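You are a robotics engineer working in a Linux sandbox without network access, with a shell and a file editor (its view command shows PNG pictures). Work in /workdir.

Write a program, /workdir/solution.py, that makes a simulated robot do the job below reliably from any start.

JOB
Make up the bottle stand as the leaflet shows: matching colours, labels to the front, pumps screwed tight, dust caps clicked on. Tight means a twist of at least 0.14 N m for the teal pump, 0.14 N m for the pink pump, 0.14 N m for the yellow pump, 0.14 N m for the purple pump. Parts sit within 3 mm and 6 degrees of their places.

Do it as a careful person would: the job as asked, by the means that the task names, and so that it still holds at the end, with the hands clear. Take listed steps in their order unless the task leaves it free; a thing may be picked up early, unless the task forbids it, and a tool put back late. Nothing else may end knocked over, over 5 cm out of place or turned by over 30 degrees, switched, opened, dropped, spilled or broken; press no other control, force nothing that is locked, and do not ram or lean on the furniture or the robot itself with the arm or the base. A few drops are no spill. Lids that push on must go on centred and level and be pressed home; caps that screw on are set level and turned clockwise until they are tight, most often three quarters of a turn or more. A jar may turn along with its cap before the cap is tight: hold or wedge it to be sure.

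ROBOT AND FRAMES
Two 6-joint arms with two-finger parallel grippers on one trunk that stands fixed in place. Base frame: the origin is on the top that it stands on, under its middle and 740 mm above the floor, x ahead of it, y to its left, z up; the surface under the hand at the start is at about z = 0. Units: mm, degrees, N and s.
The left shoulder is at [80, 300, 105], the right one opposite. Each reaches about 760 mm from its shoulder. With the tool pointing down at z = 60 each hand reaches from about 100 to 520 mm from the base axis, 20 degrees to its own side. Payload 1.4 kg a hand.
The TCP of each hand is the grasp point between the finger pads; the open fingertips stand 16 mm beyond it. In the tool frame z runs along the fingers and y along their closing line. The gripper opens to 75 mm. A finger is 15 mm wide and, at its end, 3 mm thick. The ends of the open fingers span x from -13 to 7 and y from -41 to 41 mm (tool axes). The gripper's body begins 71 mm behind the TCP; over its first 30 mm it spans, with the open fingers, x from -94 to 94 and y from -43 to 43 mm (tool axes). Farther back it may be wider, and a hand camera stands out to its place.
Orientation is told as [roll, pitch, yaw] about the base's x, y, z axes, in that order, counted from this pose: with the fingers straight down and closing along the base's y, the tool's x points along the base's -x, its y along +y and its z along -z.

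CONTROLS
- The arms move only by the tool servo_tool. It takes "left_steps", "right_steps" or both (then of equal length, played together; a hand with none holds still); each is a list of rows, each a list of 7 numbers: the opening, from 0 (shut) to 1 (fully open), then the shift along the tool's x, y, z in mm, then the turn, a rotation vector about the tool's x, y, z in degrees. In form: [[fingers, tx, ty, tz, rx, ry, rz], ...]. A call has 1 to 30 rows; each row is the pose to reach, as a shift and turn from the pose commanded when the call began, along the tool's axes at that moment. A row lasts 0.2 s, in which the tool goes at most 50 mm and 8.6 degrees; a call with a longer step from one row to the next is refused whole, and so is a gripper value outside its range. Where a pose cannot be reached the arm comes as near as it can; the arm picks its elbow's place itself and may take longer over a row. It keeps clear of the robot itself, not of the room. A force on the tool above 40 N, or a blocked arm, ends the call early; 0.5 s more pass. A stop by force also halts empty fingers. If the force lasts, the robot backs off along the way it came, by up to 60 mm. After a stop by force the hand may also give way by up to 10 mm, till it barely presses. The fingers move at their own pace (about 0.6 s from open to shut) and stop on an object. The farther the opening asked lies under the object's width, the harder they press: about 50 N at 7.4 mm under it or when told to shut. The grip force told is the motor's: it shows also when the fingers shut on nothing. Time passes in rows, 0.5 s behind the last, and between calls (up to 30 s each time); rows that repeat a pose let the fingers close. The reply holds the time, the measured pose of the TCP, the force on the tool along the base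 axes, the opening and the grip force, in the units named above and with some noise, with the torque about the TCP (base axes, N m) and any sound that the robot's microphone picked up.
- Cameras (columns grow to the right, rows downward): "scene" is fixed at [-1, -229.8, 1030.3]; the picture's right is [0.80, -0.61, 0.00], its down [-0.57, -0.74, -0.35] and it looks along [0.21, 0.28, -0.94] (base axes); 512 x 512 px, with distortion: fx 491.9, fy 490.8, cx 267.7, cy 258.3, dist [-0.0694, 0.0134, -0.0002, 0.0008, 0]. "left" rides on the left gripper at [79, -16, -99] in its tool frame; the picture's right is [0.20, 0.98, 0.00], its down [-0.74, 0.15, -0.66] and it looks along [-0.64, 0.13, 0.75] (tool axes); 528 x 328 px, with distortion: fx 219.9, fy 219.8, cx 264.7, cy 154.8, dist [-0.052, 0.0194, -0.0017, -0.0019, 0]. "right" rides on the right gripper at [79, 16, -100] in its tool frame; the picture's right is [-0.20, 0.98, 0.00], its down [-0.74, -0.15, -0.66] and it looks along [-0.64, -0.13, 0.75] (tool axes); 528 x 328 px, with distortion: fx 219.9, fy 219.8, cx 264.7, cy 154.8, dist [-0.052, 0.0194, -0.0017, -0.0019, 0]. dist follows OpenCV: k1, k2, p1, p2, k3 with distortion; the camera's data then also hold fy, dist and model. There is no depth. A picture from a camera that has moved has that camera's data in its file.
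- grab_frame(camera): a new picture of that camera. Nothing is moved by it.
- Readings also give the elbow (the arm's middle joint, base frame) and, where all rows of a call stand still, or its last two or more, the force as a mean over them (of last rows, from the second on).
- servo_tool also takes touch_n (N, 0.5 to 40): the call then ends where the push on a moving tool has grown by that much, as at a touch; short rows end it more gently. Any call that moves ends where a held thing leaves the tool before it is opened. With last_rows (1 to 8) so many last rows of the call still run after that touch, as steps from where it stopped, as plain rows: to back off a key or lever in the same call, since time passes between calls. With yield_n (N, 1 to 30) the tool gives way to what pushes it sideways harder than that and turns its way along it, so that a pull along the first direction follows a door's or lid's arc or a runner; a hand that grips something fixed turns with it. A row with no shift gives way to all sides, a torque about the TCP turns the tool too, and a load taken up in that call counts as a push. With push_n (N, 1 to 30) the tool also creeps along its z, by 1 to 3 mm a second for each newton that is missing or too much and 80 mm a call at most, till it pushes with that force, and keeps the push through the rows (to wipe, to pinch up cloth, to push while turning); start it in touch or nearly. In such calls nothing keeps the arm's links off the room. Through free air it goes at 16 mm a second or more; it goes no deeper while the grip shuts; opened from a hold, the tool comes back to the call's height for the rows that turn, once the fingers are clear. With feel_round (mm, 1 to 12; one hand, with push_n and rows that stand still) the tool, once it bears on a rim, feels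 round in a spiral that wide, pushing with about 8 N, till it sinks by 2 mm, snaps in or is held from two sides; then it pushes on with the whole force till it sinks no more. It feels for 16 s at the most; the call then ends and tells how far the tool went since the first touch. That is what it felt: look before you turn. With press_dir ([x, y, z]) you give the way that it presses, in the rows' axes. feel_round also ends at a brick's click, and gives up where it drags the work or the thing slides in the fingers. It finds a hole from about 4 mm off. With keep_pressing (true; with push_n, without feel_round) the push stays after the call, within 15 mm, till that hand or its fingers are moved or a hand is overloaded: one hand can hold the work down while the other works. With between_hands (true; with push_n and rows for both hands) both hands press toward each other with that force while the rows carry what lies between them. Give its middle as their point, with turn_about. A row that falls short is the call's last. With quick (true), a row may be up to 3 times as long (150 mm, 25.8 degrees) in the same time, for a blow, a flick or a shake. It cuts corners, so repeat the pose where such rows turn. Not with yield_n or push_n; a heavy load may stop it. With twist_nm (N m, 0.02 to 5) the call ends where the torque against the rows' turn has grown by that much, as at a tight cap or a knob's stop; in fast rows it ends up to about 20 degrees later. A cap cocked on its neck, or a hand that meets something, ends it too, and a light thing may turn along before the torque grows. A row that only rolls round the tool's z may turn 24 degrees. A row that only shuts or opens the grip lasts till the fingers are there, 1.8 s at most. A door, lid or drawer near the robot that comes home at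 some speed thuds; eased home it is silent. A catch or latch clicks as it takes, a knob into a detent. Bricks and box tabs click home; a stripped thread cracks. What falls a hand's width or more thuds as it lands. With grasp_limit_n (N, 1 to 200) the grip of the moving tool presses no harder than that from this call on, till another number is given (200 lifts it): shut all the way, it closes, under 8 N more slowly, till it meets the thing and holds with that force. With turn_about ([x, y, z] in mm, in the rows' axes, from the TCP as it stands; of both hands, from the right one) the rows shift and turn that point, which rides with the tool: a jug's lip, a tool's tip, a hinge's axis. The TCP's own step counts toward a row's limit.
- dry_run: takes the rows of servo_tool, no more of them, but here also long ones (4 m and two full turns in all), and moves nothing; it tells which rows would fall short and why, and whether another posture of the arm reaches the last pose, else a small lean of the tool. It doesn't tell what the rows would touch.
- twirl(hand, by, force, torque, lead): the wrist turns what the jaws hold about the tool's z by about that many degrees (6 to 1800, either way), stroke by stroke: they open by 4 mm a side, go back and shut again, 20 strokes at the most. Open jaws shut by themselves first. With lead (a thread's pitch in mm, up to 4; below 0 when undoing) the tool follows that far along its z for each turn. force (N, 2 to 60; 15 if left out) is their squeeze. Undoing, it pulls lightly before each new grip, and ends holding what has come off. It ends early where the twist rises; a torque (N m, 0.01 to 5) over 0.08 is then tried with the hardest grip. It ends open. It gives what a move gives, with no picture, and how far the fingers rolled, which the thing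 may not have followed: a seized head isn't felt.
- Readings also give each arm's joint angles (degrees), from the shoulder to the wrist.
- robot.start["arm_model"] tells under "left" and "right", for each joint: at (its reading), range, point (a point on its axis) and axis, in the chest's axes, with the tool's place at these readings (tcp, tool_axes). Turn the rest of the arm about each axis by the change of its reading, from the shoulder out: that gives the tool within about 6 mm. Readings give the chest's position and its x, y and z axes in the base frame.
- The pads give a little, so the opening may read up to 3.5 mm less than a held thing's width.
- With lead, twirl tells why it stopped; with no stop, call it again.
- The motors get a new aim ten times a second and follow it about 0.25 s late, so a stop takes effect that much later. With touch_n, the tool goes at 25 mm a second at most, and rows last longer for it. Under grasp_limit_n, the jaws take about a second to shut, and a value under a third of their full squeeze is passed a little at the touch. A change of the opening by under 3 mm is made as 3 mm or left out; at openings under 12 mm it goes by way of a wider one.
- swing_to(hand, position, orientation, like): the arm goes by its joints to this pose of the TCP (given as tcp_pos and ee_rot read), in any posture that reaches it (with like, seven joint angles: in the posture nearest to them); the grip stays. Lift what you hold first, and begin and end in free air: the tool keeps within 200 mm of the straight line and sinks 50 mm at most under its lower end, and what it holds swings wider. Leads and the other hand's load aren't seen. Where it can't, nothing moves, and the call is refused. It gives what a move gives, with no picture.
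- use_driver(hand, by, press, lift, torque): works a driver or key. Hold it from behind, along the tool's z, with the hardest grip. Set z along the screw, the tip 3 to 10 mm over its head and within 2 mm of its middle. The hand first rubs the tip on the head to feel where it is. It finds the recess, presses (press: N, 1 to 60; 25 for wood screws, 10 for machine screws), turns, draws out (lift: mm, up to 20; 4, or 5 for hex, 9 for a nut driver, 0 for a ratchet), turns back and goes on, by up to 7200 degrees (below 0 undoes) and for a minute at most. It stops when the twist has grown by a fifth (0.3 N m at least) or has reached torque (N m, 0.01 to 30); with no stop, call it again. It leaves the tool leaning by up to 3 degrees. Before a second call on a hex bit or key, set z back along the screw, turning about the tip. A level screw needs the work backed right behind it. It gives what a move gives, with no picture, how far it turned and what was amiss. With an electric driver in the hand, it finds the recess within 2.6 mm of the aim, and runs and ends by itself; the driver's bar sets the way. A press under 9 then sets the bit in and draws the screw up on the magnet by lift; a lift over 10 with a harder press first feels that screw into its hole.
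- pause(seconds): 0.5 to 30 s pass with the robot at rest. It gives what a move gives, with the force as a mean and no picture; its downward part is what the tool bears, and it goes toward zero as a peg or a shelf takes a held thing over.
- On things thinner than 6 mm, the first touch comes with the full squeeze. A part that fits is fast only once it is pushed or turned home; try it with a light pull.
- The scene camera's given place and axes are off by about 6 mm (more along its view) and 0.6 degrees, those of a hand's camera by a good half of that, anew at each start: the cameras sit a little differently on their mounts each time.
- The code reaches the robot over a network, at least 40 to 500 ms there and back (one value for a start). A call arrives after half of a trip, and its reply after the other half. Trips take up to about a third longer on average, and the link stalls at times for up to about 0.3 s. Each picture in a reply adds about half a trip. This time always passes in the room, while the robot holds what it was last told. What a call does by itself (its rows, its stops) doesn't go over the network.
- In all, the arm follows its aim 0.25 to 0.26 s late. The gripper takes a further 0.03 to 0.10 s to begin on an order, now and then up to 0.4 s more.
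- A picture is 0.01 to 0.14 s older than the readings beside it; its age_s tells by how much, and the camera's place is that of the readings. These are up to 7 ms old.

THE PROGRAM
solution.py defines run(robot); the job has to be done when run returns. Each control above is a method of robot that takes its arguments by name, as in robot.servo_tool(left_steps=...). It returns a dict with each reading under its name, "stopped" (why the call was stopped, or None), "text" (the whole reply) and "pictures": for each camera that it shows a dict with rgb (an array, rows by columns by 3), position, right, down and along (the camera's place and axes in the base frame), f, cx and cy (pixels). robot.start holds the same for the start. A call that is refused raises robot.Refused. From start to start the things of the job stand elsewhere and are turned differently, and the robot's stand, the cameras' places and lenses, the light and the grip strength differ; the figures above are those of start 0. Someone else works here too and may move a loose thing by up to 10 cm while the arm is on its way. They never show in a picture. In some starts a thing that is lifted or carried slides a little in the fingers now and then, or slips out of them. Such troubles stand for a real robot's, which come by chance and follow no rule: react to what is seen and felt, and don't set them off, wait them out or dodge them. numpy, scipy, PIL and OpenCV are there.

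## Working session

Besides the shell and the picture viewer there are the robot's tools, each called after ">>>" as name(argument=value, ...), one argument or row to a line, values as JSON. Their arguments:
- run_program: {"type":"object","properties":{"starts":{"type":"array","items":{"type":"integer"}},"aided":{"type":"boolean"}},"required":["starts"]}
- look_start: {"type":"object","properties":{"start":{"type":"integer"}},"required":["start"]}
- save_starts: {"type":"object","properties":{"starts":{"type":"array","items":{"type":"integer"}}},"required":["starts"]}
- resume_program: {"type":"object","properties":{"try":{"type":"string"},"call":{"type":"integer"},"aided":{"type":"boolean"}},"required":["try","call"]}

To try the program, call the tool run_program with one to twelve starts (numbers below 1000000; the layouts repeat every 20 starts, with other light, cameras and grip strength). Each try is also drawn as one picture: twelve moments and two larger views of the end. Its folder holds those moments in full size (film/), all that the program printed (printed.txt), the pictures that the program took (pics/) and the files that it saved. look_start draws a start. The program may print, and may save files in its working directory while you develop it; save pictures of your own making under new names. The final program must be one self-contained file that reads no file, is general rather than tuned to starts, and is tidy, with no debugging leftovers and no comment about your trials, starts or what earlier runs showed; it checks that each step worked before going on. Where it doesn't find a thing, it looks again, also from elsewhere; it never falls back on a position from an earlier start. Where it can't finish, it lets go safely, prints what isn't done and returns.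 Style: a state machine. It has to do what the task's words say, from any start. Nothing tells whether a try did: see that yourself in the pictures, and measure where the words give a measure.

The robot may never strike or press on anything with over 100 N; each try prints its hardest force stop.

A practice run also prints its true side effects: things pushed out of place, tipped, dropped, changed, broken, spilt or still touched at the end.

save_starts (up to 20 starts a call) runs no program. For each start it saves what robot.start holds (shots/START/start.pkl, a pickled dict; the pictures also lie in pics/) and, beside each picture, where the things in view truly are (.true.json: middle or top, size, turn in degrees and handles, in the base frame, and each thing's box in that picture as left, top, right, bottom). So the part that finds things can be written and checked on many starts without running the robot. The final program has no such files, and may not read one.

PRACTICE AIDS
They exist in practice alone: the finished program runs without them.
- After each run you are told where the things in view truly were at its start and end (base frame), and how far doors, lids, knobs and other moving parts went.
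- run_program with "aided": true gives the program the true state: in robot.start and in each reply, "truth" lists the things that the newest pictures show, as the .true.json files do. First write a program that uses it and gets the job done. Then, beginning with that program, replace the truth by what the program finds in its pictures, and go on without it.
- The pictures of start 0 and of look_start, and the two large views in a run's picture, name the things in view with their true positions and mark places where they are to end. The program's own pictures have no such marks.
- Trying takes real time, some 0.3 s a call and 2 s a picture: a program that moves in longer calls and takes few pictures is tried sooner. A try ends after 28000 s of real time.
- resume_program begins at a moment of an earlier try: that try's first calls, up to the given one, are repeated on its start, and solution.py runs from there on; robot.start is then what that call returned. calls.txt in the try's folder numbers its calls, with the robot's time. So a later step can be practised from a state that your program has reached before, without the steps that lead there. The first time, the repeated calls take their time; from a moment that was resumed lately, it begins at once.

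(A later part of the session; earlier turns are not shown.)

```bash
cd /workdir && cat src/10_geometry.py src/20_solids.py src/25_shapes.py
```

```text
import enum
import functools
import itertools
from dataclasses import dataclass, field

import cv2
import numpy as np
from scipy.optimize import least_squares
from scipy.spatial import ConvexHull
from scipy.spatial.transform import Rotation

# ---------------------------------------------------------------------------
# Poses (4 x 4 matrices, mm and degrees; most helpers also take stacks of them)
# ---------------------------------------------------------------------------

X, Y, Z = np.eye(3)


def pose(rotation=np.eye(3), position=(0, 0, 0)):
    rotation, position = np.asarray(rotation, float), np.asarray(position, float)
    result = np.zeros(np.broadcast_shapes(rotation.shape[:-2], position.shape[:-1]) + (4, 4))
    result[..., :3, :3], result[..., :3, 3], result[..., 3, 3] = rotation, position, 1
    return result


def shift(vector):
    return pose(position=vector)


def turn(axis, degrees):
    """A turn about the x, y or z axis (0, 1, 2)."""
    angle = np.radians(degrees)
    result = np.zeros(np.shape(angle) + (4, 4)) + np.eye(4)
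    a, b = (axis + 1) % 3, (axis + 2) % 3
    result[..., a, a] = result[..., b, b] = np.cos(angle)
    result[..., b, a] = np.sin(angle)
    result[..., a, b] = -np.sin(angle)
    return result


def from_vector(vector):
    """The pose for a shift followed by a rotation vector."""
    vector = np.array(vector, float)
    return pose(Rotation.from_rotvec(vector[..., 3:], degrees=True).as_matrix(), vector[..., :3])


def to_vector(frame):
    turned = Rotation.from_matrix(frame[..., :3, :3].copy()).as_rotvec(degrees=True)
    return np.concatenate([frame[..., :3, 3], turned], -1)


def inverse(frame):
    back = np.swapaxes(frame[..., :3, :3], -1, -2)
    return pose(back, -(back @ frame[..., :3, 3:])[..., 0])


def apply(frame, points):
    points = np.asarray(points, float)
    if points.ndim == 1:
        return frame[..., :3, :3] @ points + frame[..., :3, 3]
    return points @ np.swapaxes(frame[..., :3, :3], -1, -2) + frame[..., None, :3, 3]


def norm(vector):
    return np.linalg.norm(vector, axis=-1)


def unit(vector):
    return vector / (norm(vector)[..., None] + 1e-12)


def dot(a, b):
    return (a * b).sum(-1)


def wrap(degrees, period=360):
    return (degrees + period / 2) % period - period / 2


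def bearing(vector):
    return np.degrees(np.arctan2(vector[..., 1], vector[..., 0]))


def angle_between(a, b):
    return np.degrees(np.arccos(np.clip(dot(unit(a), unit(b)), -1, 1)))


def tilt_of(frame):
    return angle_between(frame[..., :3, 2], Z)


def standing(position, yaw=0.0):
    return shift(position) @ turn(2, yaw)


def levelled(frame, height=0.0):
    return standing([*frame[:2, 3], height], bearing(frame[:3, 0]))


def raised(frame, heights):
    return shift(np.multiply.outer(heights, Z)) @ frame


# ---------------------------------------------------------------------------
# Arm kinematics. Joints: base, shoulder, elbow, wrist pitch, wrist swing, roll
# ---------------------------------------------------------------------------

DOWN = pose(np.diag([-1.0, 1.0, -1.0]))
SHOULDER = np.array([20.0, 0.0, 105.0])      # from the foot of the base axis
UPPER_ARM = np.array([0.0, 0.0, 264.0])
FOREARM = np.array([-60.0, 0.0, 245.0])
WRIST_LINK = 74.1
WRIST_TO_TCP = np.array([44.0, 0.0, 166.3])
JOINT_LOW = np.array([-145.0, -88.0, 2.0, -88.0, -88.0, -118.0])
JOINT_HIGH = np.array([145.0, 118.0, 175.0, 88.0, 88.0, 118.0])
ELBOW_STRAIGHT = np.degrees(np.arctan2(-FOREARM[0], FOREARM[2]))


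def tool_pose(position, yaw, lean):
    """Fingers down, heading `yaw`, their tips swung ahead by `lean` about the closing line."""
    return standing(position, yaw) @ turn(1, -np.asarray(lean, float)) @ DOWN


def arm_frames(q):
    """Frames of the shoulder, elbow, pitch joint, wrist and tool, from the foot of the arm."""
    shoulder = turn(2, q[..., 0]) @ shift(SHOULDER) @ turn(1, q[..., 1])
    elbow = shoulder @ shift(UPPER_ARM) @ turn(1, q[..., 2])
    pitch = elbow @ shift(FOREARM) @ turn(1, q[..., 3] - 180)
    wrist = pitch @ shift(-WRIST_LINK * Z) @ turn(0, q[..., 4])
    return shoulder, elbow, pitch, wrist, wrist @ turn(2, q[..., 5]) @ DOWN @ shift(WRIST_TO_TCP)


def arm_joints(tool):
    """Joint angles for a tool pose; out of reach, the elbow comes out straight."""
    wrist = apply(tool, -WRIST_TO_TCP)
    base = bearing(wrist)
    local = turn(2, -base) @ tool @ DOWN
    pitch = np.arctan2(local[..., 0, 2], local[..., 2, 2])
    swing = -np.arcsin(np.clip(local[..., 1, 2], -1, 1))
    roll = np.arctan2(local[..., 1, 0], local[..., 1, 1])
    out = norm(wrist[..., :2]) + WRIST_LINK * np.sin(pitch) - SHOULDER[0]
    up = wrist[..., 2] + WRIST_LINK * np.cos(pitch) - SHOULDER[2]
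    a, b = norm(UPPER_ARM), norm(FOREARM)
    bend = np.arccos(np.clip((out ** 2 + up ** 2 - a * a - b * b) / (2 * a * b), -1, 1))
    shoulder = np.degrees(np.arctan2(out, up) - np.arctan2(b * np.sin(bend), a + b * np.cos(bend)))
    elbow = np.degrees(bend) + ELBOW_STRAIGHT
    return np.stack([base, shoulder, elbow, np.degrees(pitch) + 180 - shoulder - elbow,
                     np.degrees(swing), np.degrees(roll)], -1)


def joint_margin(q):
    """Degrees left to the nearest joint end or to a nearly straight elbow."""
    ends = np.minimum(q - JOINT_LOW, JOINT_HIGH - q).min(-1)
    return np.minimum(ends, (q[..., 2] - ELBOW_STRAIGHT - 12) / 2)


def gravity_torque(q):
    """Rough torque (N m) of the arm's own weight on each joint."""
    shoulder, elbow, pitch, wrist, tool = arm_frames(q)
    weights = [(14.0, apply(shoulder, UPPER_ARM / 2)), (10.0, apply(elbow, FOREARM / 2)),
               (4.5, pitch[..., :3, 3]), (4.0, wrist[..., :3, 3]),
               (7.0, apply(tool, [-40, 0, -100]))]
    torque = np.zeros(q.shape)
    for index, (frame, axis) in enumerate([(shoulder, 1), (elbow, 1), (pitch, 1), (wrist, 0)]):
        moment = sum(weight * (at - frame[..., :3, 3]) for weight, at in weights[index:]) / 1000
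        torque[..., index + 1] = (moment[..., 0] * frame[..., 1, axis]
                                  - moment[..., 1] * frame[..., 0, axis])
    return torque


# ---------------------------------------------------------------------------
# Shapes: convex solids that serve for seeing, hiding and clearance alike
# ---------------------------------------------------------------------------

TEAL, PINK, YELLOW, PURPLE, WHITE, GREY, DARK, WOOD, TABLE = range(9)
SET_COLOURS = {TEAL: "teal", PINK: "pink", YELLOW: "yellow", PURPLE: "purple"}


@dataclass
class Edges:
    """Samples along edges, each between a face and a side, rounded by `radius`."""
    points: np.ndarray
    face: np.ndarray
    side: np.ndarray
    radius: float = 0.0
    painted: bool = False       # shows wherever its face does, not only on the outline

    def seen_from(self, eye):
        """Points and outward directions of the samples that show as a border."""
        sight = unit(eye - self.points)
        face, side = dot(sight, self.face), dot(sight, self.side)
        if self.painted:
            return self.points[face > 0.15], self.side[face > 0.15]
        outward = unit(abs(side)[:, None] * self.face + abs(face)[:, None] * self.side)
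        points = self.points + self.radius * (outward - self.face - self.side)
        return points[face * side < 0], outward[face * side < 0]


@dataclass
class Flanks:
    """The two sides of a cylinder about the z axis."""
    radius: float
    heights: np.ndarray

    def seen_from(self, eye):
        spread = np.arccos(min(self.radius / (norm(eye[:2]) + 1e-9), 1.0))
        angles = np.arctan2(eye[1], eye[0]) + np.repeat([spread, -spread], len(self.heights))
        outward = np.stack([np.cos(angles), np.sin(angles), 0 * angles], 1)
        return self.radius * outward + np.tile(self.heights, 2)[:, None] * Z, outward


class Solid:
    """A convex solid of one colour, with the edges by which it is located."""

    def __init__(self, colour, corners, edges=()):
        self.colour, self.corners, self.edges = colour, np.asarray(corners, float), list(edges)
        planes = np.unique(ConvexHull(self.corners).equations.round(5), axis=0)
        self.normals, self.offsets = planes[:, :3], planes[:, 3]
        self.centre = self.corners.mean(0)
        self.radius = norm(self.corners - self.centre).max()

    def distance(self, points):
        """A lower bound of the distance to the solid, negative inside."""
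        return (points @ self.normals.T + self.offsets).max(-1)

    def depth(self, eye, rays):
        """How far each ray runs before it meets the solid."""
        slope = self.normals @ rays.T
        with np.errstate(divide="ignore", invalid="ignore"):
            run = -(self.normals @ eye + self.offsets)[:, None] / slope
        enter = np.where(slope < 0, run, -np.inf).max(0)
        leave = np.where(slope >= 0, run, np.inf).min(0)
        return np.where((enter < leave) & (enter > 0), enter, np.inf)


@dataclass(eq=False)
class Body:
    solids: list
    pose: np.ndarray


def block(colour, corners, edged=True, rounding=0.0, painted=None, spacing=4.1):
    """A six-sided solid from its corners in x, y, z order; `painted` is the face of a decal."""
    corners = np.array(corners, float)
    grid = corners.reshape(2, 2, 2, 3)
    normals = {}
    for axis, end in itertools.product(range(3), range(2)):
        face = grid.take(end, axis)
        normal = unit(np.cross(face[1, 1] - face[0, 0], face[1, 0] - face[0, 1]))
        normals[axis, end] = normal * np.sign(normal @ (face.mean((0, 1)) - corners.mean(0)))
    samples = []
    for first, second in itertools.permutations(normals, 2):
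        wanted = first < second if painted is None else normals[first] @ painted > 0.9
        if wanted and first[0] != second[0]:
            ends = dict([first, second])
            start, stop = grid[tuple(ends.get(axis, slice(None)) for axis in range(3))]
            for point in np.linspace(start, stop, int(norm(stop - start) / spacing) + 3)[1:-1]:
                samples.append([point, normals[first], normals[second]])
    edges = [Edges(*np.swapaxes(samples, 0, 1), rounding, painted is not None)] if edged else []
    return Solid(colour, corners, edges)


def box(colour, xs, ys, zs, **style):
    return block(colour, list(itertools.product(xs, ys, zs)), **style)


def ring(count):
    angles = np.arange(count) * 2 * np.pi / count
    return np.stack([np.cos(angles), np.sin(angles), 0 * angles], 1)


def rim(radius, height, face, rounding=0.0, painted=False):
    side = ring(36)
    return Edges(radius * side + height * Z, np.tile(face, (36, 1)), side, rounding, painted)


def cylinder(colour, radius, low, high, edged=True, rounding=0.0):
    corners = np.vstack([radius * ring(16) + height * Z for height in (low, high)])
    edges = [rim(radius, low, -Z, rounding), rim(radius, high, Z, rounding),
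             Flanks(radius, np.linspace(low, high, int((high - low) / 2) + 3)[1:-1])]
    return Solid(colour, corners, edges if edged else [])


@functools.lru_cache(maxsize=64)
def hand_solids(opening):
    """The fingers and the palm in the tool frame."""
    solids = [box(DARK, (-94, 14), (-50, 50), (-101, -60), edged=False)]
    for side, level in itertools.product((1, -1), range(3)):
        corners = [[xs[i], side * (opening / 2 + ys[j]), z] for i in (0, 1) for j in (0, 1)
                   for z, xs, ys in FINGER_SECTIONS[level:level + 2]]
        solids.append(block(DARK, corners, edged=level < 2, spacing=2.9))
    return solids


PAD = np.array([-2.5, 0.0, 8.0])        # middle of the finger pads in the tool frame
FINGER_SECTIONS = [(16.0, (-6.0, 5.5), (0.0, 3.2)), (-2.3, (-21.9, 3.9), (0.2, 6.15)),
                   (-40.0, (-56.5, 7.0), (2.8, 17.8)), (-62.0, (-94.0, 12.0), (3.0, 28.0))]


POCKET_PITCH, POCKET_HALF, STAND_TOP = 68.0, 21.3, 34.0


def stand_solids():
    """The stand about the middle of its pocket row; the colour tabs lie toward -x."""
    half, heights, style = POCKET_HALF, (2.0, STAND_TOP), {"rounding": 2.15}
    middles = [(1.5 - colour) * POCKET_PITCH for colour in SET_COLOURS]
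    walls = np.sort([-140.8, 140.8] + [y + end for y in middles for end in (-half, half)])
    return ([box(WHITE, xs, walls[[0, -1]], heights, **style) for xs in ((-60.7, -half), (half, 45.7))]
            + [box(WHITE, (-half, half), ys, heights, **style) for ys in walls.reshape(-1, 2)]
            + [box(DARK, (-22, 22), (-130, 130), (0, 28), edged=False)]
            + [box(colour, (-52.05, -32.05), (y - 20, y + 20), (33, 34.2), painted=Z, spacing=2.9)
               for colour, y in zip(SET_COLOURS, middles)])


BOTTLE_HEIGHT, PUMP_HEIGHT, TUBE_LENGTH, CAP_HEIGHT, HOLDER_TOP = 86.0, 47.0, 62.0, 33.2, 76.0


def bottle_solids(colour):
    """A bottle about the middle of its foot; the label faces -x."""
    mouth = cylinder(DARK, 6.1, BOTTLE_HEIGHT - 1, BOTTLE_HEIGHT + 0.1)
    mouth.edges = [rim(6.1, BOTTLE_HEIGHT, Z, painted=True)]
    return [box(colour, (-20, 20), (-20, 20), (0.3, 70.7), rounding=3.0),
            cylinder(colour, 10.2, 70.7, BOTTLE_HEIGHT, rounding=0.5), mouth,
            box(WHITE, (-20.1, -19), (-16.15, 16.15), (28.1, 65.1), painted=-X, spacing=3.3)]


def pump_solids(colour):
    """A pump about the lower end of its collar."""
    return [cylinder(colour, 13.7, 0, 17.8, rounding=0.5),
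            cylinder(colour, 11.8, 17.8, 24, rounding=0.5),
            cylinder(colour, 7, 24, 28, edged=False),
            cylinder(WHITE, 8.2, 32.4, PUMP_HEIGHT, rounding=1.0)]


def cap_solids(colour):
    """A dust cap about the middle of its open end."""
    return [cylinder(colour, 13.7, 0.5, CAP_HEIGHT)]


def holder_solids():
    """The pump holder: a board on two legs with feet."""
    solids = [box(WOOD, (-115.4, 115.4), (-25.2, 25.2), (66, HOLDER_TOP), rounding=1.0)]
    for end in (-110.3, 110.3):
        solids += [box(WOOD, (end - 5, end + 5), (-25.2, 25.2), (6, 66), rounding=1.0),
                   box(WOOD, (end - 10.6, end + 10.6), (-45, 45), (0, 6), rounding=1.0)]
    return solids


def leaflet_solids():
    """The leaflet on its easel, about the middle of its front lower edge; it leans toward +x."""
    corners = [[xs[end], y, z] for end in (0, 1) for y in (-210, 210)
               for z, xs in ((0, (0, 150)), (265, (140, 150)))]
    return [block(WHITE, corners, painted=unit(np.array([-265.0, 0, 140])), spacing=9.0)]
```

```bash
cd /workdir && cat src/30_view.py src/35_things.py
```

```text
# ---------------------------------------------------------------------------
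# Pictures
# ---------------------------------------------------------------------------

TABLE_TINT = np.array([0.84, 1.0, 1.18])
EDGE_NOISE = 0.6            # pixels


def sample(image, pixels):
    """Bilinear values of an image at any array of pixels; zero outside it."""
    flat = pixels.reshape(-1, 2).astype(np.float32)
    grid = np.zeros((len(flat) // 256 + 1, 256, 2), np.float32)
    grid.reshape(-1, 2)[:len(flat)] = flat
    values = cv2.remap(image, grid, None, cv2.INTER_LINEAR).reshape((-1,) + image.shape[2:])
    return values[:len(flat)].reshape(pixels.shape[:-1] + image.shape[2:])


def colour_maps(image):
    """One soft mask per colour, with light and colour cast judged by the blue table."""
    hue, strength, light = cv2.split(cv2.cvtColor(image[::3, ::3], cv2.COLOR_RGB2HSV))
    blue = image[::3, ::3][(hue > 195) & (hue < 240) & (strength > 0.1) & (light > 0.22)]
    table = np.median(blue, 0) if len(blue) > 200 else TABLE_TINT * 0.45
    balanced = (image * TABLE_TINT / table / TABLE_TINT[2]).astype(np.float32)
    hue, strength, light = cv2.split(cv2.cvtColor(balanced, cv2.COLOR_RGB2HSV))

    def tinted(low, high, least, darkest):
        return ((hue - low) % 360 < high - low) & (strength > least) & (light > darkest)

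    bleached = image.min(-1) > 0.88
    masks = {
        TEAL: tinted(150, 197, 0.33, 0.15),
        PINK: tinted(322, 373, 0.2, 0.45),
        YELLOW: tinted(35, 68, 0.5, 0.4) & (hue + 60 * strength > 73),
        PURPLE: tinted(241, 300, 0.22, 0.3),
        TABLE: tinted(197, 235, 0.17, 0.35),
        WHITE: (strength < 0.3) & (light > 0.9) & ~tinted(130, 375, 0.12, 0) | bleached,
        GREY: (strength < 0.19) & (light > 0.68) & ~tinted(270, 480, 0.06, 0) & ~bleached,
    }
    masks[WOOD] = tinted(14, 40, 0.3, 0.25) & ~masks[YELLOW]
    masks[DARK] = (light < 0.8) & ~np.any(list(masks.values()), 0)
    return {colour: cv2.GaussianBlur(mask.astype(np.uint8) * 255, (0, 0), 0.7)
            for colour, mask in masks.items()}


class View:
    """A picture with its lens, its colour maps and the believed pose of its camera."""

    def __init__(self, picture):
        axes = np.array([picture["right"], picture["down"], picture["along"]], float).T
        self.pose = pose(Rotation.from_matrix(axes).as_matrix(), picture["position"])
        self.focal = np.array([picture["f"], picture.get("fy", picture["f"])], float)
        self.centre = np.array([picture["cx"], picture["cy"]], float)
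        self.lens = np.array(picture.get("dist", np.zeros(5)), float)
        self.image = cv2.GaussianBlur(np.asarray(picture["rgb"], np.float32) / 255, (0, 0), 0.7)
        self.size = np.array(self.image.shape[1::-1])
        self.colours = colour_maps(self.image)
        self.robot_parts = []

    @property
    def eye(self):
        return self.pose[:3, 3]

    def distort(self, points):
        k1, k2, p1, p2, k3 = self.lens
        x, y = points[..., 0], points[..., 1]
        r2 = np.minimum(x * x + y * y, 4.0)
        gain = 1 + r2 * (k1 + r2 * (k2 + r2 * k3)) + 2 * (p1 * y + p2 * x).clip(-0.1, 0.1)
        return np.stack([x * gain + p2 * r2, y * gain + p1 * r2], -1)

    def pixels_of(self, local):
        """Pixels of points given in the camera's frame."""
        flat = local[..., :2] / np.maximum(local[..., 2:], 1.0)
        return self.distort(flat) * self.focal + self.centre

    def project(self, points):
        return self.pixels_of(apply(inverse(self.pose), points))

    def rays(self, pixels):
        flat = seen = (pixels - self.centre) / self.focal
        for _ in range(4):
            flat = flat + seen - self.distort(flat)
        return unit(flat @ self.pose[:3, :2].T + self.pose[:3, 2])

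    def on_level(self, pixels, height):
        """Where the rays through these pixels meet a level plane."""
        rays = self.rays(pixels)
        return self.eye + rays * (height - self.eye[2]) / np.minimum(rays[..., 2:], -1e-3)

    def shows(self, pixels, border=2):
        return ((pixels >= border) & (pixels <= self.size - 1 - border)).all(-1)

    def cast(self, pixels, bodies):
        """Depth and colour of what the bodies put at these pixels, and which body it is."""
        rays = self.rays(pixels)
        depth = np.full(len(rays), np.inf)
        colour, owner = np.full(len(rays), TABLE), np.full(len(rays), -1)
        for index, body in enumerate(bodies):
            eye = (self.eye - body.pose[:3, 3]) @ body.pose[:3, :3]
            local = rays @ body.pose[:3, :3]
            for solid in body.solids:
                towards = solid.centre - eye
                reach = towards @ towards - solid.radius ** 2
                near = np.flatnonzero(local @ towards > (np.sqrt(reach) if reach > 0 else -np.inf))
                if len(near):
                    run = solid.depth(eye, local[near])
                    first = run < depth[near]
                    hit = near[first]
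                    depth[hit], colour[hit], owner[hit] = run[first], solid.colour, index
        return depth, colour, owner

    def sees(self, points, bodies):
        """Which of the points lie in the picture and are hidden by nothing."""
        local = apply(inverse(self.pose), points)
        pixels = self.pixels_of(local)
        depth = self.cast(pixels, [*bodies, *self.robot_parts])[0]
        return self.shows(pixels) & (local[:, 2] > 15) & (depth > norm(local))

    def share_of(self, colours, pixels):
        """How much each row of pixels shows its row's colour."""
        result = np.zeros(pixels.shape[:-1])
        for colour in np.unique(colours):
            result[colours == colour] = sample(self.colours[colour], pixels[colours == colour]) / 255
        return result


class Outline:
    """The borders that a body should show in a view, and where the picture has them."""

    def __init__(self, view, body, others):
        self.view = view
        eye = apply(inverse(body.pose), view.eye)
        parts = [(*edges.seen_from(eye), solid.colour)
                 for solid in body.solids for edges in solid.edges]
        points, outward = (np.vstack([part[k] for part in parts]) for k in (0, 1))
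        colours = np.concatenate([np.full(len(part[0]), part[2]) for part in parts])
        to_camera = inverse(view.pose) @ body.pose
        local = apply(to_camera, points)
        pixels = view.pixels_of(local)
        along, across = (view.pixels_of(apply(to_camera, points + 0.1 * way)) - pixels
                         for way in (np.cross(outward, unit(eye - points)), outward))
        normals = unit(along[:, ::-1] * [1, -1])
        normals *= np.sign(dot(normals, across))[:, None]

        shown = np.flatnonzero(view.shows(pixels, 4) & (local[:, 2] > 15))
        probes = pixels[shown, None] + np.array([-1.3, 2, -3.5, 3.5])[:, None] * normals[shown, None]
        depth, colour, owner = (values.reshape(-1, 4) for values in view.cast(
            probes.reshape(-1, 2), [body, *others, *view.robot_parts]))
        nearer = depth < norm(local[shown])[:, None] - np.where(owner == 0, 14, 2)
        shown = shown[(owner[:, 0] == 0) & (colour[:, 0] == colours[shown])
                      & (colour[:, 1] != colours[shown]) & ~nearer[:, 1]
                      & ~(nearer & (owner != 0)).any(1)]
        self.points, self.colours = points[shown], colours[shown]
        self.pixels, self.normals = pixels[shown], normals[shown]
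        self.found = np.zeros(len(shown), bool)

    def snap(self, reach):
        """Move each pixel to the likeliest border within `reach` of it."""
        steps = np.arange(-reach - 2, reach + 2.1, 0.5)
        line = self.pixels[:, None] + steps[:, None] * self.normals[:, None]
        profile, share = sample(self.view.image, line), self.view.share_of(self.colours, line)
        contrast = norm(profile[:, 6:-2] - profile[:, 2:-6]) * self.view.shows(line[:, 4:-4])
        leaving = share[:, :-8] * (1 - 0.8 * share[:, 8:])
        steps, rows = steps[4:-4], np.arange(len(line))
        peak = contrast >= np.maximum(np.roll(contrast, 1, 1), np.roll(contrast, -1, 1))
        peak[:, [0, -1]] = False
        score = peak * np.sqrt(contrast) * (0.15 + leaving) * np.exp(-0.5 * (steps / reach) ** 2)
        best = score.argmax(1).clip(1, len(steps) - 2)
        before, top, after = (contrast[rows, best + k] for k in (-1, 0, 1))
        offset = steps[best] + 0.25 * ((before - after) / (before - 2 * top + after - 1e-9)).clip(-1, 1)
        self.pixels = self.pixels + offset[:, None] * self.normals
        self.found = peak[rows, best] & (top > 0.035) & (
            (leaving[rows, best] > 0.15) | np.isin(self.colours, (GREY, WHITE, DARK)))
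        self.weights = self.found * np.minimum(top / 0.12, 1)

    def misfit(self, body_pose):
        """Pixels by which the body, so placed, misses each found border."""
        pixels = self.view.pixels_of(apply(inverse(self.view.pose) @ body_pose, self.points))
        return dot(pixels - self.pixels, self.normals)


@dataclass
class Fit:
    pose: np.ndarray
    matched: int                # border samples that agree with the pose
    expected: int
    information: np.ndarray

    @property
    def support(self):
        return self.matched / (self.expected + 4)


def fit_body(body, views, others, spread, reaches=(6, 3, 2), frame=None):
    """Lay a body's outline on the pictures. `spread` tells how far its pose may be off, along
    and about the axes of `frame` (its own, if none is given)."""
    frame = body.pose if frame is None else frame
    rest = inverse(frame) @ body.pose
    prior = np.diag(np.maximum(spread, 1e-3) ** -2.0)
    nudges = np.vstack([np.zeros(6), 1e-2 * np.eye(6)])
    change = np.zeros(6)
    for reach in reaches:
        moved = Body(body.solids, frame @ from_vector(change) @ rest)
        outlines = [Outline(view, moved, others) for view in views]
        for outline in outlines:
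            outline.snap(reach)
        weights = np.concatenate([outline.weights for outline in outlines])
        for scale in np.maximum(reach * np.array([0.6, 0.35, 0.2, 0.2]), 0.4):
            poses = frame @ from_vector(change + nudges) @ rest
            misfits = np.hstack([outline.misfit(poses) for outline in outlines])
            slopes = (misfits[1:] - misfits[0]) / 1e-2
            weighted = slopes * weights / (1 + (misfits[0] / scale) ** 2) ** 1.5 / EDGE_NOISE ** 2
            information = weighted @ slopes.T
            change = change - np.linalg.solve(information + prior, weighted @ misfits[0] + prior @ change)
    matched = int(((weights > 0) & (abs(misfits[0]) < 1.0)).sum())
    return Fit(frame @ from_vector(change) @ rest, matched, len(weights), information)


# ---------------------------------------------------------------------------
# The things of the job, and finding them
# ---------------------------------------------------------------------------

OWN = -1                    # stands for a thing's own colour


@dataclass(eq=False)
class Kind:
    """What things of one sort share. `probes` are points with the colour that they show when
    the thing is there; `rests` are the poses in which it can be at rest over the origin."""
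    name: str
    probes: list
    rests: list
    fallen: list = ()
    width: float = 0.0
    tip_height: float = 0.0     # of the fingertips on it, when gripped
    height: float = 0.0
    squeeze: float = 0.0
    round: bool = False


def lying(radius, middle, rolls=(0,)):
    return [standing(radius * Z, yaw) @ turn(1, 90) @ standing(-middle * Z, roll)
            for yaw in range(0, 360, 30) for roll in rolls]


BOTTLE = Kind("bottle", [(80 * Z, OWN)] + [(p, OWN) for p in itertools.product((-16, 16), (-16, 16), (4, 68))],
              [turn(2, yaw) for yaw in range(0, 90, 15)], lying(20, 38),
              width=40.0, tip_height=40.0, height=BOTTLE_HEIGHT, squeeze=30.0)
PUMP = Kind("pump", [(16 * Z, OWN), (44 * Z, WHITE), (36 * Z, WHITE)] + [(p + 3 * Z, OWN) for p in 10 * ring(4)],
            [shift((HOLDER_TOP + lift) * Z) for lift in (0, 8)], lying(13.7, 10),
            width=27.0, tip_height=5.0, height=PUMP_HEIGHT, squeeze=25.0, round=True)
CAP = Kind("dust cap", [(z * Z, OWN) for z in (16, 8, 28)] + [(p, TABLE) for p in 28 * ring(3)],
           [np.eye(4)], lying(13.7, 16.5),
           width=27.0, tip_height=11.0, height=CAP_HEIGHT, squeeze=15.0, round=True)
STAND = Kind("stand", [], [])
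HOLDER = Kind("pump holder", [((x, y, 72), OWN) for x in (-108, -55, 0, 55, 108) for y in (-20, 20)],
              [turn(2, yaw) for yaw in range(-90, 90, 5)])
LEAFLET = Kind("leaflet", [((x, y, 0), colour) for y in range(-200, 201, 50) for x, colour in ((12, OWN), (-12, TABLE))]
               + [((x, y, 0), TABLE) for x in (0, 12) for y in (-240, -225, 225, 240)],
               [turn(2, yaw) for yaw in range(-60, 61, 3)])


@dataclass(eq=False)
class Thing(Body):
    kind: Kind = None
    colour: int = WHITE
    clues: np.ndarray = field(default_factory=lambda: np.zeros(4))      # for a label on each face
    lost: bool = True           # its pose, if any, is only where it was last seen
    searched_in_vain: bool = False

    @property
    def middle(self):
        return apply(self.pose, self.solids[0].centre)

    @property
    def label_known(self):
        return self.kind is not BOTTLE or self.clues[0] - self.clues[1:].max() > 0.35

    @property
    def name(self):
        return f"{SET_COLOURS.get(self.colour, '')} {self.kind.name}".strip()

    def at(self, where):
        return Thing(self.solids, where, self.kind, self.colour, self.clues.copy())

    def take_place_of(self, found):
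        """Adopt a fitted pose; one that is all but upright is taken as upright."""
        self.pose, self.clues, self.lost = found.pose, found.clues, False
        if tilt_of(self.pose) < 5:
            centre, height = self.solids[0].centre, self.pose[2, 3]
            upright = standing(found.middle, bearing(self.pose[:3, 0])) @ shift(-centre)
            self.pose = levelled(upright, height if height > 6 else 0.0)


def patch(thing, view, others):
    """Pixels on and round a thing, with the colour and the body (0: the thing) due at each."""
    corners = np.vstack([solid.corners for solid in thing.solids])
    local = apply(inverse(view.pose) @ thing.pose, corners)
    outline = view.pixels_of(local)
    pixels = outline.min(0) + np.mgrid[-0.2:1.2:26j, -0.2:1.2:26j].reshape(2, -1).T * np.ptp(outline, axis=0)
    pixels = pixels[view.shows(pixels) & (local[:, 2].min() > 20)]
    return pixels, *view.cast(pixels, [thing, *others, *view.robot_parts])[1:]


def agreement(thing, views, others):
    """How well the thing's colour fills its outline and no more (0 to 1)."""
    overlap = evidence = 0.0
    for view in views:
        pixels, colour, owner = patch(thing, view, others)
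        seen = sample(view.colours[thing.colour], pixels) / 255
        due = (owner == 0) & (colour == thing.colour)
        weight = (owner == 0).sum() / 250 * min(1, 250 / norm(view.eye - thing.middle)) ** 2
        overlap += weight * seen[due].sum() / (due.sum() + seen[(owner <= 0) & ~due].sum() + 1)
        evidence += weight
    return overlap / (evidence + 0.02)


def shown_gone(thing, view, others):
    """Whether a view from near by has bare table where the thing should be."""
    pixels, _, owner = patch(thing, view, others)
    if (owner == 0).sum() < 100 or norm(view.eye - thing.middle) > 400:
        return False
    bare = sample(view.colours[TABLE], pixels[owner == 0]).mean() / 255
    return bare > (0.85 if thing.kind is CAP else 0.3)


class Votes:
    """Maps over the table of the colours that the views see through points at given heights."""

    CELL = 4.0
    GRID = np.moveaxis(np.mgrid[0:680:CELL, -760:760:CELL], 0, -1)

    def __init__(self, views):
        self.views, self.levels = views, {}

    def level(self, height):
        if height not in self.levels:
            points = np.dstack([self.GRID, np.full(self.GRID.shape[:2], height)]).reshape(-1, 3)
            sums = np.zeros((TABLE + 1, len(points)), np.float32)
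            for view in self.views:
                local = apply(inverse(view.pose), points)
                pixels = view.pixels_of(local)
                shown = np.flatnonzero(view.shows(pixels) & (local[:, 2] > 20))
                weight = (250 / np.clip(norm(local[shown]) * 220 / view.focal[0], 250, None)) ** 2
                for colour, mask in view.colours.items():
                    sums[colour, shown] += weight * sample(mask, pixels[shown]) / 255
            sums[DARK] *= 0.2
            total = sums.sum(0) - np.minimum(sums[WHITE], sums[GREY])
            self.levels[height] = (sums / (total + 0.3)).reshape((-1,) + self.GRID.shape[:2])
        return self.levels[height]

    def score(self, thing, rest):
        """For each cell, how well the votes suit the thing at rest there."""
        total = 0
        for point, colour in thing.kind.probes:
            point, colour = apply(rest, point), thing.colour if colour == OWN else colour
            shares = self.level(round(point[2]))
            cells = (self.GRID + point[:2] - self.GRID[0, 0]) / self.CELL
            total += sample(shares[colour] - shares[TABLE] * (colour != TABLE), cells[..., ::-1])
        return cv2.GaussianBlur(total / len(thing.kind.probes), (0, 0), 1.2)

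    def places(self, thing, rests, others, count):
        """For each of the likeliest free places, the rests moved there, the likeliest first."""
        scores = np.array([self.score(thing, rest) for rest in rests])
        best = scores.max(0)
        inside = np.dstack([self.GRID, 0 * best]) + apply(rests[0], thing.solids[0].centre)
        for other in others:
            local = apply(inverse(other.pose), inside)
            for solid in other.solids:
                best[solid.distance(local) < 4] = 0
        for _ in range(count):
            cell = np.unravel_index(best.argmax(), best.shape)
            if best[cell] > 0.12:
                order = np.argsort(-scores[(slice(None), *cell)])
                yield [shift([*self.GRID[cell], 0]) @ rests[index] for index in order]
                best[norm(self.GRID - self.GRID[cell]) < 25] = 0


def nearest_views(point, views, count=6):
    """The views that show a point from nearest."""
    def distance(view):
        return norm(view.eye - point) + 1000 * (not view.sees(point[None], [])[0])

    return sorted(views, key=distance)[:count]


def read_label(bottle, views, others):
    """Weigh, face by face, how much label the views show, and turn the bottle's pose to suit."""
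    spots = np.mgrid[-20:-19, -13:13:6j, 31:62:6j].reshape(3, -1).T
    for quarter, view in itertools.product(range(4), views):
        face = bottle.pose @ turn(2, 90 * quarter)
        points = apply(face, spots)
        facing = unit(points - view.eye) @ face[:3, 0]
        white, grey, own = (sample(view.colours[colour], view.project(points)) / 255
                            for colour in (WHITE, GREY, bottle.colour))
        bottle.clues[quarter] += np.mean(view.sees(points, others) * (facing > 0.2) * facing
                                         * (2 * np.maximum(white, grey) - own))
    quarters = bottle.clues.argmax()
    bottle.pose, bottle.clues = bottle.pose @ turn(2, 90 * quarters), np.roll(bottle.clues, -quarters)


LEVEL, LOOSE = (5, 5, 0.3, 0, 0, 12), (5, 5, 4, 3, 3, 12)      # how freely a fit may move a thing
FAR_REACHES = (12, 8, 5, 3, 3)
FAIR, GOOD = 0.48, 0.72


def refit(guess, views, others, spread=LEVEL, reaches=(8, 5, 3, 2)):
    """How well the thing suits the views (0 to 1), and the thing as fitted to them."""
    plain = Body(guess.solids if guess.label_known else guess.solids[:-1], guess.pose)
    fit = fit_body(plain, views, others, spread, reaches, shift(guess.middle))
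    found = guess.at(fit.pose)
    if found.kind is BOTTLE:
        read_label(found, views, others)
    filled = 1.0 if found.kind is LEAFLET else agreement(found, views, others)
    return np.sqrt(fit.support * filled), found


def best_fit(guesses, views, others, spread):
    """The best of the fits from several first guesses; the first good one will do."""
    best = 0.0, None
    for guess in guesses:
        result = refit(guess, nearest_views(guess.middle, views), others, spread, FAR_REACHES)
        best = max(best, result, key=lambda entry: entry[0])
        if best[0] > GOOD:
            break
    return best


def search(thing, votes, others):
    """The thing in the pose in which the views show it best, or None."""
    kind, best = thing.kind, (FAIR, None)
    trials = [(kind.rests, LOOSE if kind is PUMP else LEVEL)]
    if kind.fallen:
        trials += [(shift(height * Z) @ rests, LOOSE) for height, rests in (
            (0, kind.fallen), (STAND_TOP, kind.fallen), (STAND_TOP, kind.rests), (HOLDER_TOP, kind.fallen))]
    for rests, spread in trials:
        guesses = (Thing(thing.solids, guess, kind, thing.colour)
                   for place in votes.places(thing, rests, others, 3) for guess in place[:3])
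        score, found = best_fit(guesses, votes.views, others, spread)
        best = max(best, (score, found), key=lambda entry: entry[0])
        if best[0] > 0.6:
            break
    return best[1]


def stand_guesses(view):
    """Stand poses that would explain two colour patches of the picture as two of its tabs."""
    eye, tabs = view.pose[:3, 3], []
    for colour in SET_COLOURS:
        _, _, stats, centres = cv2.connectedComponentsWithStats(np.uint8(view.colours[colour] > 127))
        largest = [index for index in np.argsort(-stats[:, 4])[1:9] if stats[index, 4] > 8]
        tabs += [(colour, point) for point in view.on_level(centres[largest], STAND_TOP)]
    for (first, a), (second, b) in itertools.combinations(tabs, 2):
        scale = (second - first) * POCKET_PITCH / (norm(a - b) + 1e-6)
        if 0.6 < scale < 1.6:
            yield (standing(eye + scale * (a - eye), bearing(a - b) - 90)
                   @ shift([42, (first - 1.5) * POCKET_PITCH, -STAND_TOP]))


def stand_likeness(view, poses):
    """For each pose, how much of the stand's pattern of tabs on white the picture shows there."""
    tabs = [((x, (1.5 - colour) * POCKET_PITCH + y, STAND_TOP), colour)
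            for colour in SET_COLOURS for x in (-47, -37) for y in (-13, 0, 13)]
    white = [((x, y * POCKET_PITCH * 0.97, STAND_TOP), WHITE) for x in (-42, 0, 34) for y in range(-2, 3)]
    table = [((x, y * POCKET_PITCH, 17), TABLE) for x in (-100, 85) for y in range(-2, 3)]
    points, colours = (np.array(column) for column in zip(*tabs, *white, *table))
    return view.share_of(colours, np.swapaxes(view.project(apply(poses, points)), 0, 1)).mean(0)


def spot_stand(view, stand, others):
    """Find the stand anywhere in one picture, whose camera pose may be well off."""
    guesses = np.array(list(stand_guesses(view)))
    if not len(guesses):
        return None
    guess = guesses[stand_likeness(view, guesses).argmax()]
    moved = [Body(other.solids, guess @ inverse(stand.pose) @ other.pose) for other in others]
    rough = fit_body(Body(stand.solids, guess), [view], moved, (20, 20, 20, 6, 6, 6), (8, 6, 4, 3))
    fit = fit_body(Body(stand.solids, rough.pose), [view], moved, (20, 20, 20, 5, 5, 5), (2, 2), view.pose)
    sound = fit.support > 0.65 and fit.matched > 150 and tilt_of(fit.pose) < 14
    return fit if sound and stand_likeness(view, fit.pose[None])[0] > 0.55 else None
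```

```bash
cd /workdir && cat src/40_calibration.py src/50_arm.py src/55_clearance.py
```

```text
# ---------------------------------------------------------------------------
# Calibration: from what the motors read to where the hand truly is
# ---------------------------------------------------------------------------

class Calibration:
    """Joint zeros, sag, base play, foot pose and hand pose, fitted to sightings of the stand."""

    USUAL = np.r_[0, 0.3, -1.2, 0, 0, 0, 0, 0.03, 0.22, 0.25, 1.3, 0, -0.13, np.zeros(6),
                  0.7, 0.1, -0.6, 0, 0, 0]
    SPREAD = np.r_[1.5, 2, 4, 4, 3, 4, 0.01, 0.05, 0.15, 0.2, 0.4, 0.01, 0.04,
                   25, 25, 6, 0.5, 0.5, 2, 0.5, 0.5, 0.5, 0.3, 0.3, 0.3]
    SCATTER = np.r_[0.35, 0.35, 0.35, 0.07, 0.07, 0.07]

    def __init__(self, foot, mount):
        self.foot, self.mount = shift(foot), mount
        self.values = self.USUAL.copy()
        self.covariance = np.diag(self.SPREAD ** 2)
        self.sightings = []

    @property
    def base(self):
        return self.foot @ from_vector(self.values[13:19])

    def joint_errors(self, q, slack, values):
        errors = values[..., :6] + values[..., 6:12] * gravity_torque(q)
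        errors[..., 0] += values[..., 12] * slack
        return errors

    def tool(self, q, slack=0.0, values=None):
        """The true tool pose; `slack` (-1 to 1) tells which way the base joint last ran."""
        values = self.values if values is None else values
        hand = arm_frames(q + self.joint_errors(q, slack, values))[-1]
        foot, tip = (from_vector(part.reshape(-1, 6)).reshape(values.shape[:-1] + (4, 4))
                     for part in (values[..., 13:19], values[..., 19:25]))
        return self.foot @ foot @ hand @ tip

    def joints(self, tool, slack=0.0):
        """The readings at which the tool truly has this pose."""
        foot, tip = from_vector(self.values[13:25].reshape(2, 6))
        q = true = arm_joints(inverse(self.foot @ foot) @ tool @ inverse(tip))
        for _ in range(3):
            q = true - self.joint_errors(q, slack, self.values)
        return q

    def doubt(self, q):
        """How far the camera's pose may be off at these readings, along and about its axes."""
        samples = self.values + np.linalg.cholesky(self.covariance).T
        moved = inverse(self.tool(q) @ self.mount) @ self.tool(q, 0.0, samples) @ self.mount
        return np.hypot(norm(to_vector(moved).T), 2 * self.SCATTER)

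    def learn(self, q, slack, camera, information):
        """Take in a measured camera pose."""
        scatter = np.linalg.inv(information / 2 + 1e-4 * np.eye(6)) + np.diag(self.SCATTER ** 2)
        self.sightings.append((q, slack, inverse(camera), np.linalg.inv(np.linalg.cholesky(scatter))))
        q, slack, seen, whiten = (np.array(column) for column in zip(*self.sightings))
        nudges = np.vstack([0 * self.values, 1e-2 * np.eye(len(self.values))])[:, None]
        prior = np.diag(self.SPREAD ** -2.0)
        for tolerance in (1e4, 200, 20, 20):
            cameras = self.tool(q, slack, self.values + nudges) @ self.mount
            errors = to_vector((seen @ cameras).reshape(-1, 4, 4)).reshape(len(nudges), -1, 6, 1)
            errors = (whiten @ errors)[..., 0]
            errors = errors / np.sqrt(1 + dot(errors[0], errors[0]) / tolerance)[:, None]
            errors = errors.reshape(len(nudges), -1)
            slopes = (errors[1:] - errors[0]) / 1e-2
            self.covariance = np.linalg.inv(slopes @ slopes.T + prior)
            self.values = self.values - self.covariance @ (
                slopes @ errors[0] + prior @ (self.values - self.USUAL))


# ---------------------------------------------------------------------------
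# One arm
# ---------------------------------------------------------------------------

FULL_OPENING = 75.0
JOINT_STIFFNESS = np.array([80.0, 80, 80, 10, 10, 10])      # N m per radian
WOBBLE = (0, 0.7, -0.6, 0.5, -0.42, 0.35, -0.3, 0.25, -0.2, 0.1, 0)       # degrees


def lookout(heading, roll=0.0, lean=18.0):
    """Joints that hold a hand high and near its arm's foot."""
    return arm_joints(tool_pose((190, 0, 178 + 1.2 * lean), 0, lean)) + [heading, 0, 0, 0, 0, roll]


class Setback(Exception):
    """A step did not work out."""


class Arm:
    """Keeps an arm's readings and its commanded joints, and turns joint paths into rows."""

    def __init__(self, robot, side):
        self.robot, self.side = robot, side
        foot = np.r_[robot.start["arm_model"][side]["point"][0][:2], 0]
        self.foot, self.home = shift(foot), lookout(30 * np.sign(foot[1]))
        self.q, self.slack, self.grip = np.zeros(6), 0.0, FULL_OPENING
        self.sounds = ""
        self.take(robot.start)
        self.command, self.trim = self.q, np.zeros(6)
        self.load = self.hold = None        # the part in the fingers and its pose in the tool frame
        camera = View(robot.start["pictures"][side]).pose
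        self.calibration = Calibration(foot, inverse(self.as_read(self.q)) @ camera)

    def take(self, reply):
        def read(name):
            return np.array(reply[f"{self.side}_{name}"], float)

        turned = Rotation.from_euler("xyz", read("ee_rot"), degrees=True).as_matrix()
        q = arm_joints(inverse(self.foot) @ pose(turned, read("tcp_pos")) @ DOWN)
        self.slack = float(np.clip(self.slack + (q[0] - self.q[0]) / 0.15, -1, 1))
        self.q, self.opening = q, float(read("opening"))
        self.force, self.torque = read("ft_force"), read("torque")
        self.sounds += str(reply.get("heard") or "")

    def as_read(self, q):
        return self.foot @ arm_frames(q)[-1]

    @property
    def tool(self):
        return self.calibration.tool(self.q, self.slack)

    @property
    def holding(self):
        return self.load is not None and abs(self.opening - self.load.kind.width) < 4.5

    def drive(self, waypoints, pace=1.0, **options):
        """Command the joints through the waypoints."""
        path = [self.command]
        for waypoint in np.clip(waypoints, JOINT_LOW, JOINT_HIGH):
            poses = self.as_read(np.linspace(path[-1], waypoint, 11))
            strides = 10 * to_vector(inverse(poses[:-1]) @ poses[1:])
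            count = max(norm(strides[:, :3]).max() / 42, norm(strides[:, 3:]).max() / 7.8) / pace
            path += list(np.linspace(path[-1], waypoint, int(count) + 2)[1:])
        for first in range(1, len(path), 30):
            part = np.array(path[first:first + 30])
            steps = to_vector(inverse(self.as_read(self.command)) @ self.as_read(part))
            rows = [[self.grip / FULL_OPENING, *step] for step in steps.tolist()]
            reply = self.robot.servo_tool(**{f"{self.side}_steps": rows}, **options)
            self.take(reply)
            self.command = part[-1]
            if reply["stopped"]:
                self.command, self.trim = self.q, np.zeros(6)
                raise Setback(f"the {self.side} arm was stopped ({reply['stopped']})")

    def follow(self, tools):
        """Command the tool through these poses."""
        self.drive(self.calibration.joints(tools) + self.trim)

    def slide(self, goal, step=8.0):
        """Move the tool along a straight line to a pose, by `step` mm a row."""
        start = self.calibration.tool(self.command - self.trim)
        way = to_vector(inverse(start) @ goal)
        shares = np.linspace(0, 1, int(max(norm(way[:3]), 3 * norm(way[3:])) / step) + 2)[1:]
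        self.follow(start @ from_vector(shares[:, None] * way))

    def wobble(self, goal):
        """Come to a pose in a fading wobble, which shakes the joints out of their friction."""
        centre = self.calibration.joints(goal) + self.trim
        self.drive([centre + size * np.array([1, 1, -1, 1, 1, 1]) for size in WOBBLE])

    def settle(self, goal, point=(0, 0, 0), tolerance=0.8, tries=5):
        """Bring a point of the tool to its place in a pose, trimming the command by what error is left."""
        for _ in range(tries):
            self.wobble(goal)
            self.trim = self.trim + 0.6 * (self.calibration.joints(goal) - self.q).clip(-3, 3)
            error = norm((apply(self.tool, point) - apply(goal, point)) * [1, 1, 0.5])
            if error < tolerance:
                break
        return error

    def give(self, q, force, point):
        """The degrees by which the joints give when a point of the tool presses with this force."""
        points = apply(self.calibration.tool(q + np.vstack([0 * q, 0.01 * np.eye(6)])), point)
        return np.degrees((points[1:] - points[0]) @ force / np.radians(10) / JOINT_STIFFNESS)

    def set_grip(self, opening, **options):
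        self.grip = opening
        self.drive([self.command] * 4, **options)


# ---------------------------------------------------------------------------
# Clearance and paths
# ---------------------------------------------------------------------------

TRAVEL_CLEARANCE = 22.0


def hand_spheres(opening, mount):
    """Spheres (x, y, z, radius) in the tool frame that cover the fingers, the palm and the camera."""
    levels = [-section[0] for section in FINGER_SECTIONS]
    sizes = np.array([[*xs, *ys] for _, xs, ys in FINGER_SECTIONS])
    spheres = [(x, y, -85, 22) for x in (-74, -42, -10) for y in (-28, 0, 28)]
    for z in (14.3, 9, 3, -5, -14, -25, -38, -54):
        back, front, inner, outer = (np.interp(-z, levels, size) for size in sizes.T)
        radius = (outer - inner) / 2
        spheres += [(x, side * (opening / 2 + inner + radius), z, radius) for side in (1, -1)
                    for x in np.linspace(back + radius, front - radius, 3 if z > 0 else 4)]
    spheres += [(*apply(mount, (x, y, -11)), 18) for x in (-12, 12) for y in (-10, 10)]
    spheres += [(-44, 0, -130, 42), (15, 0, -125, 20), (50, 0, -125, 20)]
    return np.array(spheres, float)


def load_spheres(thing):
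    """Spheres in a part's own frame that cover it."""
    if thing.kind is BOTTLE:
        return np.array([(x, y, z, 6) for x in (-15, 0, 15) for y in (-15, 0, 15)
                         for z in (6, 25, 45, 65)] + [(0, 0, 78, 11)], float)
    if thing.kind is PUMP:
        return np.array([(0, 0, z, 2) for z in np.linspace(2 - TUBE_LENGTH, 0, 8)]
                        + [(0, 0, 13.7, 13.7), (0, 0, 38, 10)])
    return np.array([(0, 0, 13.7, 13.7), (0, 0, 20, 13.7)])


def placed(frame, spheres):
    centres = apply(frame, spheres[:, :3])
    return np.concatenate([centres, np.broadcast_to(spheres[:, 3:], centres.shape[:-1] + (1,))], -1)


def link_spheres(arm, q):
    """Spheres that cover the arm from the shoulder to the wrist."""
    shoulder, elbow, pitch, _, _ = arm_frames(q)
    links = [(shoulder, [(*UPPER_ARM * share, 50) for share in (0.45, 0.72, 1)]),
             (elbow, [(-60, 0, z, 42) for z in (60, 120, 180)]),
             (pitch, [(0, 0, 0, 50), (0, 0, -WRIST_LINK, 42), (55, 0, -WRIST_LINK, 42)])]
    return np.concatenate([placed(arm.foot @ frame, np.array(spheres, float))
                           for frame, spheres in links], -2)


class Room:
    """What one arm, with a given opening and load, has to keep clear of."""

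    MAST = [cylinder(DARK, 60, 0, 150, edged=False), box(DARK, (-40, 30), (-110, 110), (150, 900), edged=False)]
    FOOT = [cylinder(DARK, 40, 0, 70, edged=False), cylinder(DARK, 50, 70, 135, edged=False),
            box(DARK, (-38, 38), (-100, 100), (0, 6), edged=False)]

    def __init__(self, arm, other, bodies, opening, load=None, hold=None):
        self.arm = arm
        self.spheres = hand_spheres(opening, arm.calibration.mount)
        if load is not None:
            self.spheres = np.vstack([self.spheres, placed(hold, load_spheres(load))])
        self.bodies = [*bodies, Body(self.MAST, np.eye(4)), Body(self.FOOT, other.calibration.base)]
        self.other = np.vstack([link_spheres(other, other.home), placed(other.calibration.tool(other.home), np.array(
            [(-10, 0, -15, 55), (-44, 0, -85, 75), (70, 0, -110, 55)], float))])

    @staticmethod
    def gap(spheres, bodies):
        nearest = np.full(spheres.shape[:-2], 100.0)
        for body in bodies:
            local = apply(inverse(body.pose), spheres[..., :3])
            for solid in body.solids:
                near = norm(local - solid.centre) < solid.radius + spheres[..., 3] + 30
                gaps = np.full(near.shape, 100.0)
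                gaps[near] = solid.distance(local[near]) - spheres[near][:, 3]
                nearest = np.minimum(nearest, gaps.min(-1))
        return nearest

    def clearance(self, q):
        """The least gap to anything, for each row of joints."""
        hand = placed(self.arm.calibration.tool(q), self.spheres)
        whole = np.concatenate([hand, link_spheres(self.arm, q)], -2)
        to_other = norm(whole[..., None, :3] - self.other[:, :3]) - whole[..., 3:] - self.other[:, 3]
        return np.min([self.gap(whole, self.bodies), to_other.min((-1, -2)) - 15,
                       self.gap(hand, [Body(self.FOOT, self.arm.calibration.base)]) + 8,
                       (whole[..., 2] - whole[..., 3]).min(-1)], 0)

    def length(self, a, b):
        return norm((a - b) * [5, 5, 5, 4, 3, 2])

    def passable(self, a, b):
        """Whether a straight joint move stays clear; it may leave and reach narrow places."""
        length = self.length(a, b)
        shares = np.linspace(0, 1, int(length / 14) + 2)
        gaps = self.clearance(a + shares[:, None] * (b - a))
        needed = np.minimum(gaps[0] + 0.08 * length * shares, gaps[-1] + 0.08 * length * (1 - shares))
        return (gaps >= np.minimum(needed, TRAVEL_CLEARANCE) - 4).all()

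    def stopovers(self, q):
        """Clear poses above and behind the one given, the nearest first."""
        tool, foot = self.arm.calibration.tool(q), self.arm.foot[:3, 3]
        heading = turn(2, bearing(tool[:3, 3] - foot))
        poses = [shift(tool[:3, 3] + apply(heading, (-back, aside, up))) @ heading @ turn(1, -lean)
                 @ inverse(heading) @ pose(tool[:3, :3])
                 for up in (0, 25, 55, 90, 130) for back in (-50, 0, 50, 110)
                 for aside in (-50, 0, 50) for lean in (0, 12, 25)]
        joints = self.arm.calibration.joints(np.array(poses))
        joints = joints[joint_margin(joints) > 0]
        joints = joints[self.clearance(joints) > TRAVEL_CLEARANCE]
        order = np.argsort(self.length(joints, q))
        return [q, *joints[order[np.unique(np.linspace(0, len(order) - 1, min(len(order), 14)).astype(int))]]]

    def route(self, start, goal):
        """Waypoints of a clear way, or None."""
        if self.passable(start, goal):
            return [goal]
        outs = [q for q in self.stopovers(start) if self.passable(start, q)]
        ins = [q for q in self.stopovers(goal) if self.passable(q, goal)]
        ways = sorted(itertools.product(outs, ins), key=lambda way: self.length(
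            np.array([start, *way]), np.array([*way, goal])).sum())
        return next(([a, b, goal] for a, b in ways if self.passable(a, b)), None)
```

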